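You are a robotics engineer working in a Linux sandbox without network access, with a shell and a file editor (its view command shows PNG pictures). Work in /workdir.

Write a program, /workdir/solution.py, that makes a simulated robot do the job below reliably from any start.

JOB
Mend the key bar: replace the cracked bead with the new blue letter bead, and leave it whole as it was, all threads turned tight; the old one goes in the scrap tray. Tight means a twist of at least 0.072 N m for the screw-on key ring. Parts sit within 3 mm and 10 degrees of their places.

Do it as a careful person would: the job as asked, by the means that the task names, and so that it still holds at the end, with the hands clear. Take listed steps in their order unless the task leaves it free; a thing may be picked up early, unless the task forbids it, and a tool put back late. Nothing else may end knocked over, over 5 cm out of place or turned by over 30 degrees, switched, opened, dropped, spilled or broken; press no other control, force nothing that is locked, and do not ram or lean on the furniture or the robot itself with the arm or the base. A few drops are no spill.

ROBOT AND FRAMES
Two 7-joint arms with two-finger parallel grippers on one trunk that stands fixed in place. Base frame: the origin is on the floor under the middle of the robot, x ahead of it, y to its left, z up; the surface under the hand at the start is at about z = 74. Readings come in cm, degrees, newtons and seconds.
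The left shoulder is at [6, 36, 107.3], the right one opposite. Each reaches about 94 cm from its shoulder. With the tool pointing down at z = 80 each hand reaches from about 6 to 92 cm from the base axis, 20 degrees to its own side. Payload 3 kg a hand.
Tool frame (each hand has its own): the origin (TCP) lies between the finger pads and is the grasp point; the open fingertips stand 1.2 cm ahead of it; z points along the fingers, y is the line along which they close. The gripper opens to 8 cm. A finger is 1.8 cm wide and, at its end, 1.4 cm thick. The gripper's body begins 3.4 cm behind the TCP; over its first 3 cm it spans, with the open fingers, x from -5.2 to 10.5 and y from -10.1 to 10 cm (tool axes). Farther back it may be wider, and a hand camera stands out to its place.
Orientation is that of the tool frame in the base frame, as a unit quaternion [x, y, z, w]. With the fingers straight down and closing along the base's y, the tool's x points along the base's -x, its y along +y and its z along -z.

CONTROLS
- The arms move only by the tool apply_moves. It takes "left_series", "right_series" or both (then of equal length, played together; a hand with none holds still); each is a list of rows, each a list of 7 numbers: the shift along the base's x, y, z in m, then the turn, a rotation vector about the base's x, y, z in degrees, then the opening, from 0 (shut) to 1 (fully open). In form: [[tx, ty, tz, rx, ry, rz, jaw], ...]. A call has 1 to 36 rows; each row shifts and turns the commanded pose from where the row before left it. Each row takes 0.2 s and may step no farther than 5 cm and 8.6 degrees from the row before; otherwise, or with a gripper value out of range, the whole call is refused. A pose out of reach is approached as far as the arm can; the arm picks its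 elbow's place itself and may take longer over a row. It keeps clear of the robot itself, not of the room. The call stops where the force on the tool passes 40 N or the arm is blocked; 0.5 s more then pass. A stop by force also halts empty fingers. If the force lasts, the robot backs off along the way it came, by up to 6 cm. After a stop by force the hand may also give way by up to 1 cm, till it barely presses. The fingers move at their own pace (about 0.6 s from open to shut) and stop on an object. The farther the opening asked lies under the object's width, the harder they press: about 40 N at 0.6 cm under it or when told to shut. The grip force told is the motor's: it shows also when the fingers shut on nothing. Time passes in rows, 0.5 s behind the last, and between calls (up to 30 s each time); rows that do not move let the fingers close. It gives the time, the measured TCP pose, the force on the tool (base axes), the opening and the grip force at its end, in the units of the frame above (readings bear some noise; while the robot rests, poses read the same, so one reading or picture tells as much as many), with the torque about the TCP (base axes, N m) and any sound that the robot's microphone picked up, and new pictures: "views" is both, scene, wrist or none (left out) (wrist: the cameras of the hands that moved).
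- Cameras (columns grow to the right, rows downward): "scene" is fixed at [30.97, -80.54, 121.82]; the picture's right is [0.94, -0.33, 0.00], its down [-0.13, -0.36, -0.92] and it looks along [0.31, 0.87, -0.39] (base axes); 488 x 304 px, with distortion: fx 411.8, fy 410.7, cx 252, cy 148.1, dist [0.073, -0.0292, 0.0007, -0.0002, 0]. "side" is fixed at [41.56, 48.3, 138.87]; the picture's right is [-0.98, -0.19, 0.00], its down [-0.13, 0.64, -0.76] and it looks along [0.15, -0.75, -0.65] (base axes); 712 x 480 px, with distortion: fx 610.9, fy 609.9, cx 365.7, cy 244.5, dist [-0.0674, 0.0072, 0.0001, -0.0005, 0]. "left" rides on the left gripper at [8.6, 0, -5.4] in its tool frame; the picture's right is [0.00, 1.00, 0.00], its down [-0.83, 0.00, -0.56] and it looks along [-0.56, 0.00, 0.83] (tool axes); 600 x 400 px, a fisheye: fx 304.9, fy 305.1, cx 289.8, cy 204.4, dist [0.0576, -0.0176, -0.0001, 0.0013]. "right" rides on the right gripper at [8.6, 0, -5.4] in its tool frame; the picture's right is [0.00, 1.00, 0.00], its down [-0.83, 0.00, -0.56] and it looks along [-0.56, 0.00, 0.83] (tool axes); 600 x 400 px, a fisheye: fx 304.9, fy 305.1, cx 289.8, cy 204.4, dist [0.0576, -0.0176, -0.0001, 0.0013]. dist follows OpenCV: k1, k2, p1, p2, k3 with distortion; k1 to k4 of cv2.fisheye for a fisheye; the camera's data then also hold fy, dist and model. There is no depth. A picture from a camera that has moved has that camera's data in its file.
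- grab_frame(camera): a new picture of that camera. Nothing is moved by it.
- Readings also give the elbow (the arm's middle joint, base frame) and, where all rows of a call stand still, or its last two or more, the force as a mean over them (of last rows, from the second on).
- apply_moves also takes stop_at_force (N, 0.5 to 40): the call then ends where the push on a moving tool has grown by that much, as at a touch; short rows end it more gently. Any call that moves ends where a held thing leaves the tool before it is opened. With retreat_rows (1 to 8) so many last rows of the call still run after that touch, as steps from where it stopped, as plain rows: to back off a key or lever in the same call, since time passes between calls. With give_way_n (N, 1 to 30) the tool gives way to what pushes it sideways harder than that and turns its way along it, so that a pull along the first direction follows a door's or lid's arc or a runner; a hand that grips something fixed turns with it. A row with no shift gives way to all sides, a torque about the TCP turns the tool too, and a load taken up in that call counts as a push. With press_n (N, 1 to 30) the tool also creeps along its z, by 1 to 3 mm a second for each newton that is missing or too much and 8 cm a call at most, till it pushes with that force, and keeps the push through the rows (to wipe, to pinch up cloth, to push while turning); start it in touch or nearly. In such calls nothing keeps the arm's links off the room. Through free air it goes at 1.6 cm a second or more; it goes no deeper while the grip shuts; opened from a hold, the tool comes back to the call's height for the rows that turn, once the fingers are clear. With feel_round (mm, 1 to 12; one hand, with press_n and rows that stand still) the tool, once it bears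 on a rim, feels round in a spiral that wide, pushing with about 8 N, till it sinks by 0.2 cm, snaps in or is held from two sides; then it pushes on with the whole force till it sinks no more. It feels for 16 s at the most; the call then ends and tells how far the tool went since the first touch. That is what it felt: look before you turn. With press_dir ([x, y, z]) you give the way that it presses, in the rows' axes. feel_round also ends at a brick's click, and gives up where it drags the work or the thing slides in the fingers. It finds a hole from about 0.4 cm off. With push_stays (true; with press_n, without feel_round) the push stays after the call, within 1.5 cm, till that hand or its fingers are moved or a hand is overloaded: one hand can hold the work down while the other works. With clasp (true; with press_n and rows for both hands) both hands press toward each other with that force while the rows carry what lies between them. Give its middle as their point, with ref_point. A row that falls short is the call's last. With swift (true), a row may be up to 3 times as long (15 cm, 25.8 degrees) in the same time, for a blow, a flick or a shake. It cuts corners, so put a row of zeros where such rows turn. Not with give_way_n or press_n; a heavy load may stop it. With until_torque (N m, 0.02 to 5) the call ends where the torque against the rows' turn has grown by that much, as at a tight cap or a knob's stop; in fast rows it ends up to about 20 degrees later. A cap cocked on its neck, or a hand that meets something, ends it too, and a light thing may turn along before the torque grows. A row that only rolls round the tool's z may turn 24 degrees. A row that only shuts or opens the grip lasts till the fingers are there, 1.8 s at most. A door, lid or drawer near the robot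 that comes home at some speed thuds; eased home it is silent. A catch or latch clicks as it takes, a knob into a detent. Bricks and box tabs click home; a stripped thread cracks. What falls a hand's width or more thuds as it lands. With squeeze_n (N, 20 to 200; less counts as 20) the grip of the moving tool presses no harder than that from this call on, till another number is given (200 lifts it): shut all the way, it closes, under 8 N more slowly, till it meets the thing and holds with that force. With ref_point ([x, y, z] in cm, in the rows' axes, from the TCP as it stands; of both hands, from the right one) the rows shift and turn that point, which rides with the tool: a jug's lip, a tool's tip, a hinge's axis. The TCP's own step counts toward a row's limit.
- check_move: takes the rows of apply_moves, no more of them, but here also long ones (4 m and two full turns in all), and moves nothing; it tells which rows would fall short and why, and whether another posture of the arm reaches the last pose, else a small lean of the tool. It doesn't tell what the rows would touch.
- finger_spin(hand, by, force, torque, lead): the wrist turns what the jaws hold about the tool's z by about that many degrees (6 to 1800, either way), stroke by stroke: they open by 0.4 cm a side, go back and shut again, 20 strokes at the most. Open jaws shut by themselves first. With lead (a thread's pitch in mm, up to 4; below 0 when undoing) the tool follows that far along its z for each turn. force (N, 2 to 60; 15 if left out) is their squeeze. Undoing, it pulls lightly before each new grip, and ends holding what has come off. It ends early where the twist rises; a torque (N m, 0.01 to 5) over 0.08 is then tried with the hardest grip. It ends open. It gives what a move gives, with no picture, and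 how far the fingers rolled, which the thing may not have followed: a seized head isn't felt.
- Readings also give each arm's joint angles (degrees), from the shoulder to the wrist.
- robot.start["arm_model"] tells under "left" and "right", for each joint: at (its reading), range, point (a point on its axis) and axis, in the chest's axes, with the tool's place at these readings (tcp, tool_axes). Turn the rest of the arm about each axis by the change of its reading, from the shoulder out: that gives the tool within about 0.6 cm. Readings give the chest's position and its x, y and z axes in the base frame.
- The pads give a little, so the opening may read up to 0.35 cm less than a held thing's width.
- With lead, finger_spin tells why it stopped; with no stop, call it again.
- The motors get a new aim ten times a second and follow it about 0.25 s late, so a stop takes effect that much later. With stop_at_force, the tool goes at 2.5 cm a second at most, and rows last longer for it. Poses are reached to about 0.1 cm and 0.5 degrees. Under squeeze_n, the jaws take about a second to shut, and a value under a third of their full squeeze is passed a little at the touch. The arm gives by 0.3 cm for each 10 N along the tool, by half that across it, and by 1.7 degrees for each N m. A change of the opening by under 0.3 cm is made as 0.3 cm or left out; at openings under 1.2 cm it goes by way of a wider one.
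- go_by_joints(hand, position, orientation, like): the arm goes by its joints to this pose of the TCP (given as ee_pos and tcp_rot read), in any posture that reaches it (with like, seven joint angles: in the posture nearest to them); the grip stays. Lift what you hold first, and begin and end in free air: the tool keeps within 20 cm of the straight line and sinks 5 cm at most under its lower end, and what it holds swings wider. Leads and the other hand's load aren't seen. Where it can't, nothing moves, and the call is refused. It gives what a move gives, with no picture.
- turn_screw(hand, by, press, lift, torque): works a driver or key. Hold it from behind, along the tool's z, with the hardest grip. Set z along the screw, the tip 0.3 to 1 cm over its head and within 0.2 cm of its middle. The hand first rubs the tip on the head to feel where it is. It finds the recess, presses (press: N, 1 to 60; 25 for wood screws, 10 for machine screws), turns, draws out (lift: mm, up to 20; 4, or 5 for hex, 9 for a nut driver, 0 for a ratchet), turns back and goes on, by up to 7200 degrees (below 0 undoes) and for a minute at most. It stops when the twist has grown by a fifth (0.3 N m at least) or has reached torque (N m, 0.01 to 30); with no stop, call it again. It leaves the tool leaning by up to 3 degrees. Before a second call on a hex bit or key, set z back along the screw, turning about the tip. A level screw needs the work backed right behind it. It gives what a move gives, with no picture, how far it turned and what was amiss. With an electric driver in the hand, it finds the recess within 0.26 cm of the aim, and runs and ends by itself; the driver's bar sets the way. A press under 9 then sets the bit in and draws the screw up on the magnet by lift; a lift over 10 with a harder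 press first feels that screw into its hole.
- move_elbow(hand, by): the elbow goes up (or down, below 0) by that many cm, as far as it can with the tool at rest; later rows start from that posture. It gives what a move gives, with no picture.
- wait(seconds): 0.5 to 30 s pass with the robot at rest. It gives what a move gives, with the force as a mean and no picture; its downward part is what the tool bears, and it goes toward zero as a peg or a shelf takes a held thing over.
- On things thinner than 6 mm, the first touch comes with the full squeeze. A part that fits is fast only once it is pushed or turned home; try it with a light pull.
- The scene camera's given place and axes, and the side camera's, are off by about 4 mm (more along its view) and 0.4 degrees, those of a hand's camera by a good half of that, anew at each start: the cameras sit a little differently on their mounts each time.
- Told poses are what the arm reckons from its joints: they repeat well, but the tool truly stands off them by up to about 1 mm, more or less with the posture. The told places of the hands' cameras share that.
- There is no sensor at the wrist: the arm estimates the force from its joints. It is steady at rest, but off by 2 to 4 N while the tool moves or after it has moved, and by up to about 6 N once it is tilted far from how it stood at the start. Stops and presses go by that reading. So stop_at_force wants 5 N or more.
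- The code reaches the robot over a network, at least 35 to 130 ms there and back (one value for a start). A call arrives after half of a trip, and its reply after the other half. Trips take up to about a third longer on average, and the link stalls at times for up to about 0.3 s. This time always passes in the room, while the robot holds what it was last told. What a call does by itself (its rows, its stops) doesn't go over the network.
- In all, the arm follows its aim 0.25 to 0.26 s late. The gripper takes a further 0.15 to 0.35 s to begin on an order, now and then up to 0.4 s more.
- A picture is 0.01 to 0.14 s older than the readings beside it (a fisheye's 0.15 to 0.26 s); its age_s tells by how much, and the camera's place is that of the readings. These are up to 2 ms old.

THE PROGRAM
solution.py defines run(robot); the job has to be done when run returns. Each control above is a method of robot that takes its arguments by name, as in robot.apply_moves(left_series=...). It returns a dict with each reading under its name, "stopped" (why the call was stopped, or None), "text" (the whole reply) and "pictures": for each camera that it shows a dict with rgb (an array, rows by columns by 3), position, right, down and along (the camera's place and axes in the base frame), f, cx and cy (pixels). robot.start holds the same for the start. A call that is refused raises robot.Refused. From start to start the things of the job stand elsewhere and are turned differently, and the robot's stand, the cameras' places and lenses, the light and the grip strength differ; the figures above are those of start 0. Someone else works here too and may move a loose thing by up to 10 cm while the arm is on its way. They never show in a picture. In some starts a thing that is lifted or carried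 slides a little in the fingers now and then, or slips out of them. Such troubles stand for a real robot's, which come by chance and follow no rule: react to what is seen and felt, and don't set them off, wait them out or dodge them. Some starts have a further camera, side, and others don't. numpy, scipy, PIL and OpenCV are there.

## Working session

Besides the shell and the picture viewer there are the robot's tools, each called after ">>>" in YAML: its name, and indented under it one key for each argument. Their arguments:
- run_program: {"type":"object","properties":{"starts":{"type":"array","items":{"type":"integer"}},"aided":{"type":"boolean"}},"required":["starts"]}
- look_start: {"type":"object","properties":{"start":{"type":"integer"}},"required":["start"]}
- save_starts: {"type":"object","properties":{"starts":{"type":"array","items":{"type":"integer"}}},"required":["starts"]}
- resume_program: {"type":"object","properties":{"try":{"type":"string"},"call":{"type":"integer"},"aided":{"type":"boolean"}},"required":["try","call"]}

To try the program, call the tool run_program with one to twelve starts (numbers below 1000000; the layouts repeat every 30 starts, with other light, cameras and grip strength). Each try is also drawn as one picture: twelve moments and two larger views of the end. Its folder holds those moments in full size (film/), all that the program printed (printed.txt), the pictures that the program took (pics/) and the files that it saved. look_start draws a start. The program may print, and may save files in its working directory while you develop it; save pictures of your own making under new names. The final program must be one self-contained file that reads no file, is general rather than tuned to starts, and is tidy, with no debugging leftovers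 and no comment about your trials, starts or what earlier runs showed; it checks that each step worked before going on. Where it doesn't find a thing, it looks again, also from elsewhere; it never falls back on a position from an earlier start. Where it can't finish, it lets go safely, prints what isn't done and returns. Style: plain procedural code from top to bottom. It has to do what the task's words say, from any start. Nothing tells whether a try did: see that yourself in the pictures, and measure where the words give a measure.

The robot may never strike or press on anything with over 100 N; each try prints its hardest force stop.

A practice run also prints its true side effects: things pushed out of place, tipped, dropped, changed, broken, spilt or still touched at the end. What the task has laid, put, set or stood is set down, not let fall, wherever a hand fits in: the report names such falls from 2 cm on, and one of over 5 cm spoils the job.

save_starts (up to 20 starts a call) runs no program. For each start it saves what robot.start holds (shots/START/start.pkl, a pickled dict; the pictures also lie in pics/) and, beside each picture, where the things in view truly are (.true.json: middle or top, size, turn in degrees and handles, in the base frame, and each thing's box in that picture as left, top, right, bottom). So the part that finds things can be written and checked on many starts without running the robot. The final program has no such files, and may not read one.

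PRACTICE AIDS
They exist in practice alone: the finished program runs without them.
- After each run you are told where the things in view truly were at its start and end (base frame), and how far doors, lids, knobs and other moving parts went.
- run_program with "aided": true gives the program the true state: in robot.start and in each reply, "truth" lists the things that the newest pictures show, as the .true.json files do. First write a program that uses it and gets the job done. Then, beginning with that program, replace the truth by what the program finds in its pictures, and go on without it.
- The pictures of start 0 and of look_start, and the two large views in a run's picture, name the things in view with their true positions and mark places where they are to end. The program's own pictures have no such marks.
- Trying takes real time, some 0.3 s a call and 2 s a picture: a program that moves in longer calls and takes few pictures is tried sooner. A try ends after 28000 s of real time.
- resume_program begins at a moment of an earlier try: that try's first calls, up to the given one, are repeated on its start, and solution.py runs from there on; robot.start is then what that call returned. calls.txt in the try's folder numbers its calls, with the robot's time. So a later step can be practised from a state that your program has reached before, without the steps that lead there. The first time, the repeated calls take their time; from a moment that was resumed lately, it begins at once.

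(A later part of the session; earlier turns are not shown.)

View /workdir/v/end_both.png

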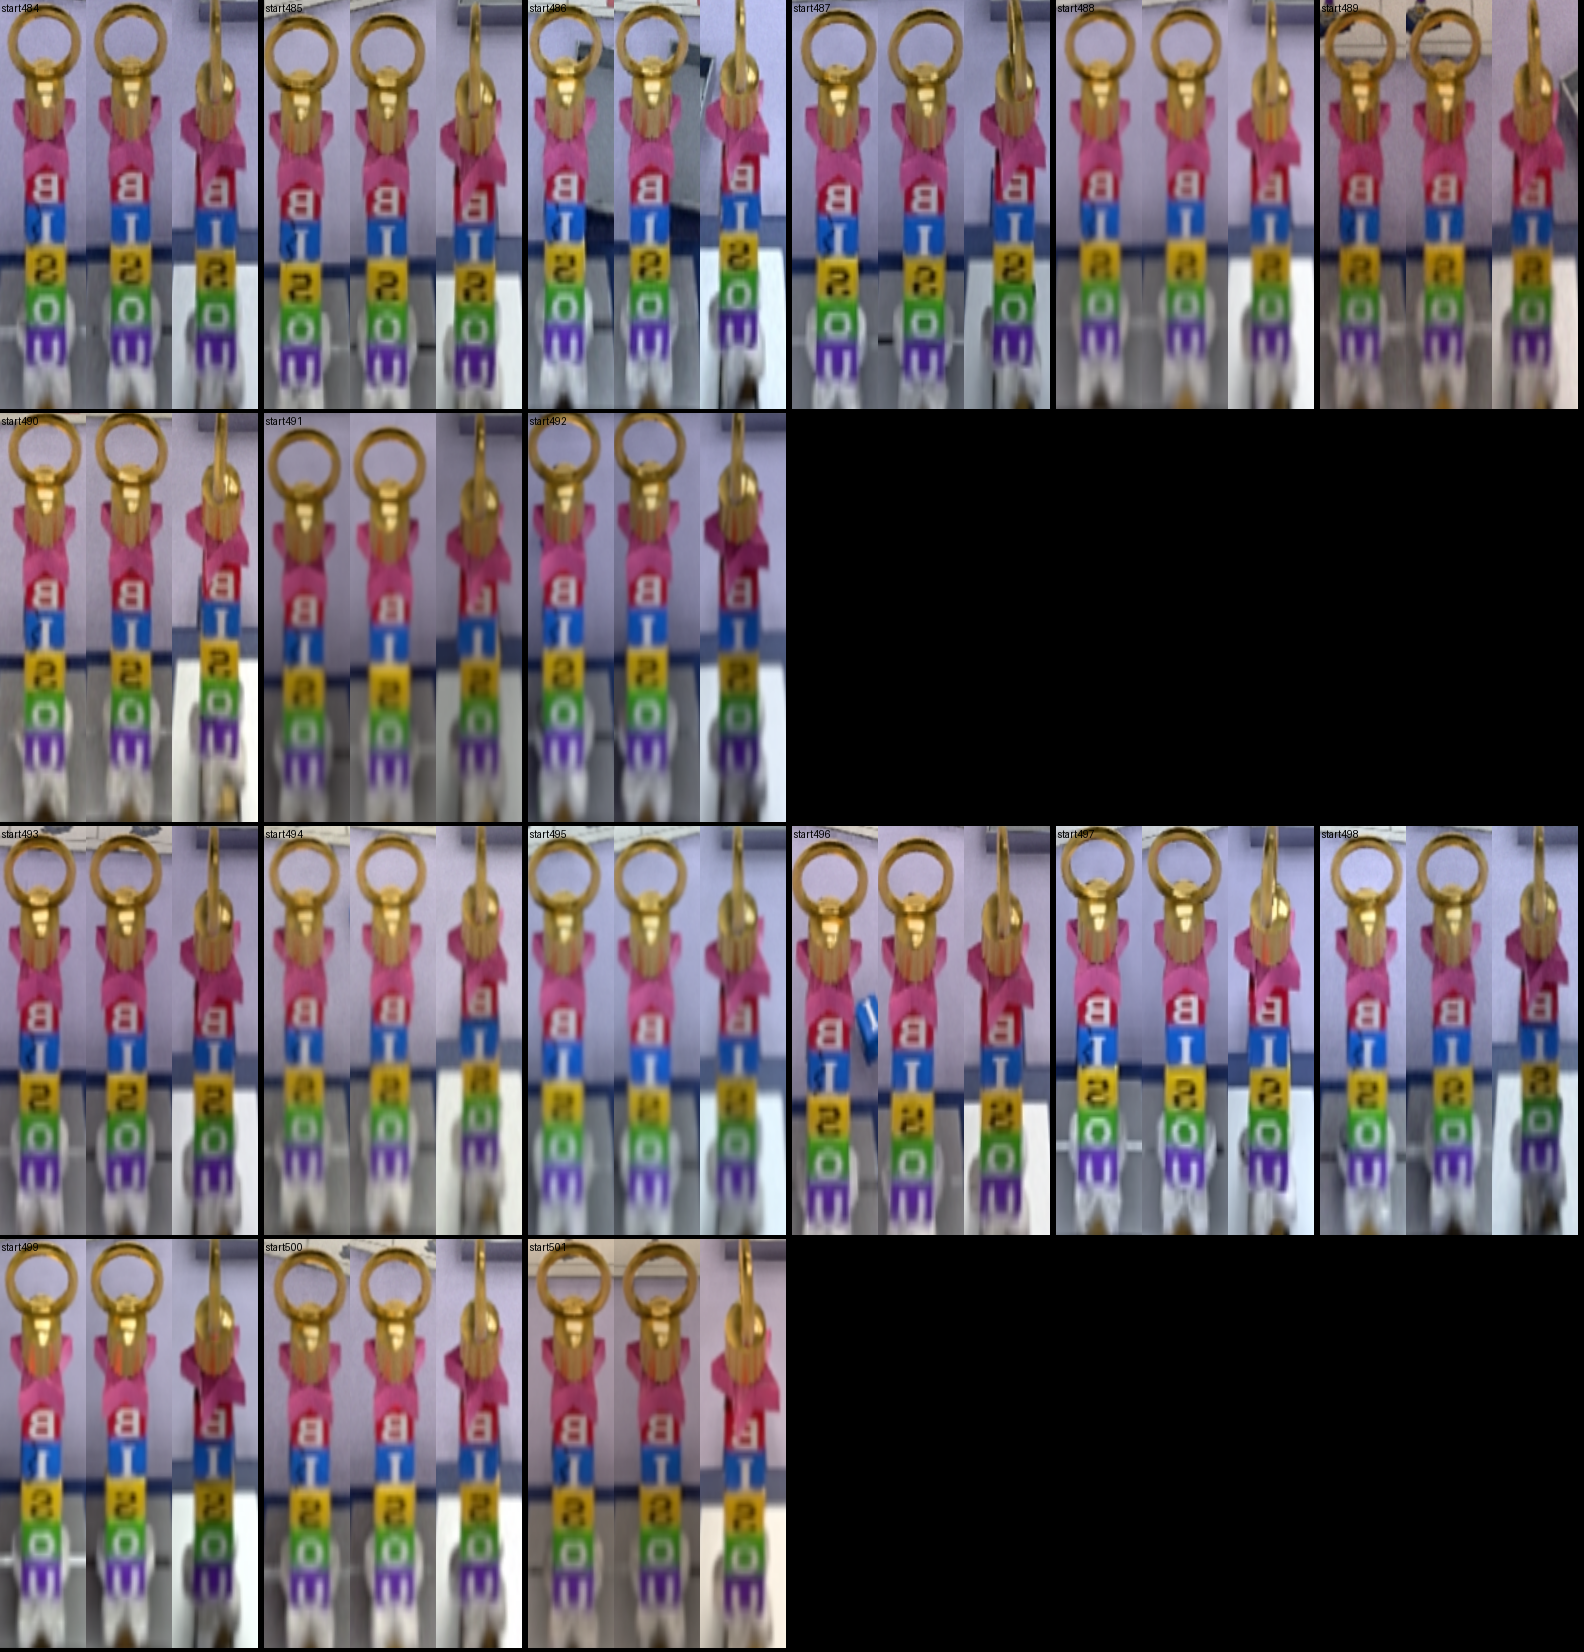

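View /workdir/runs/078_start501/film.png

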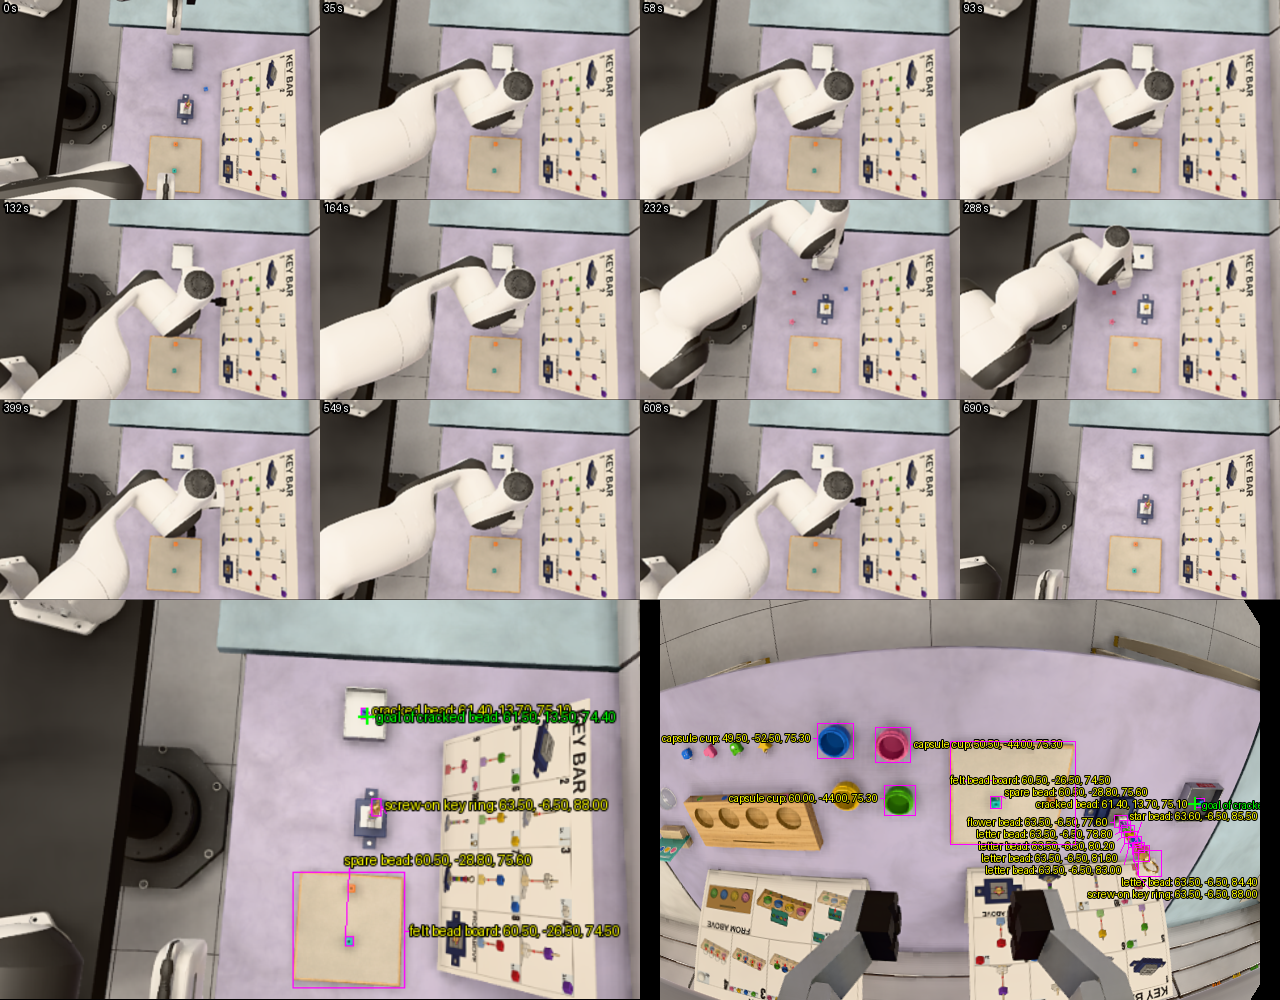

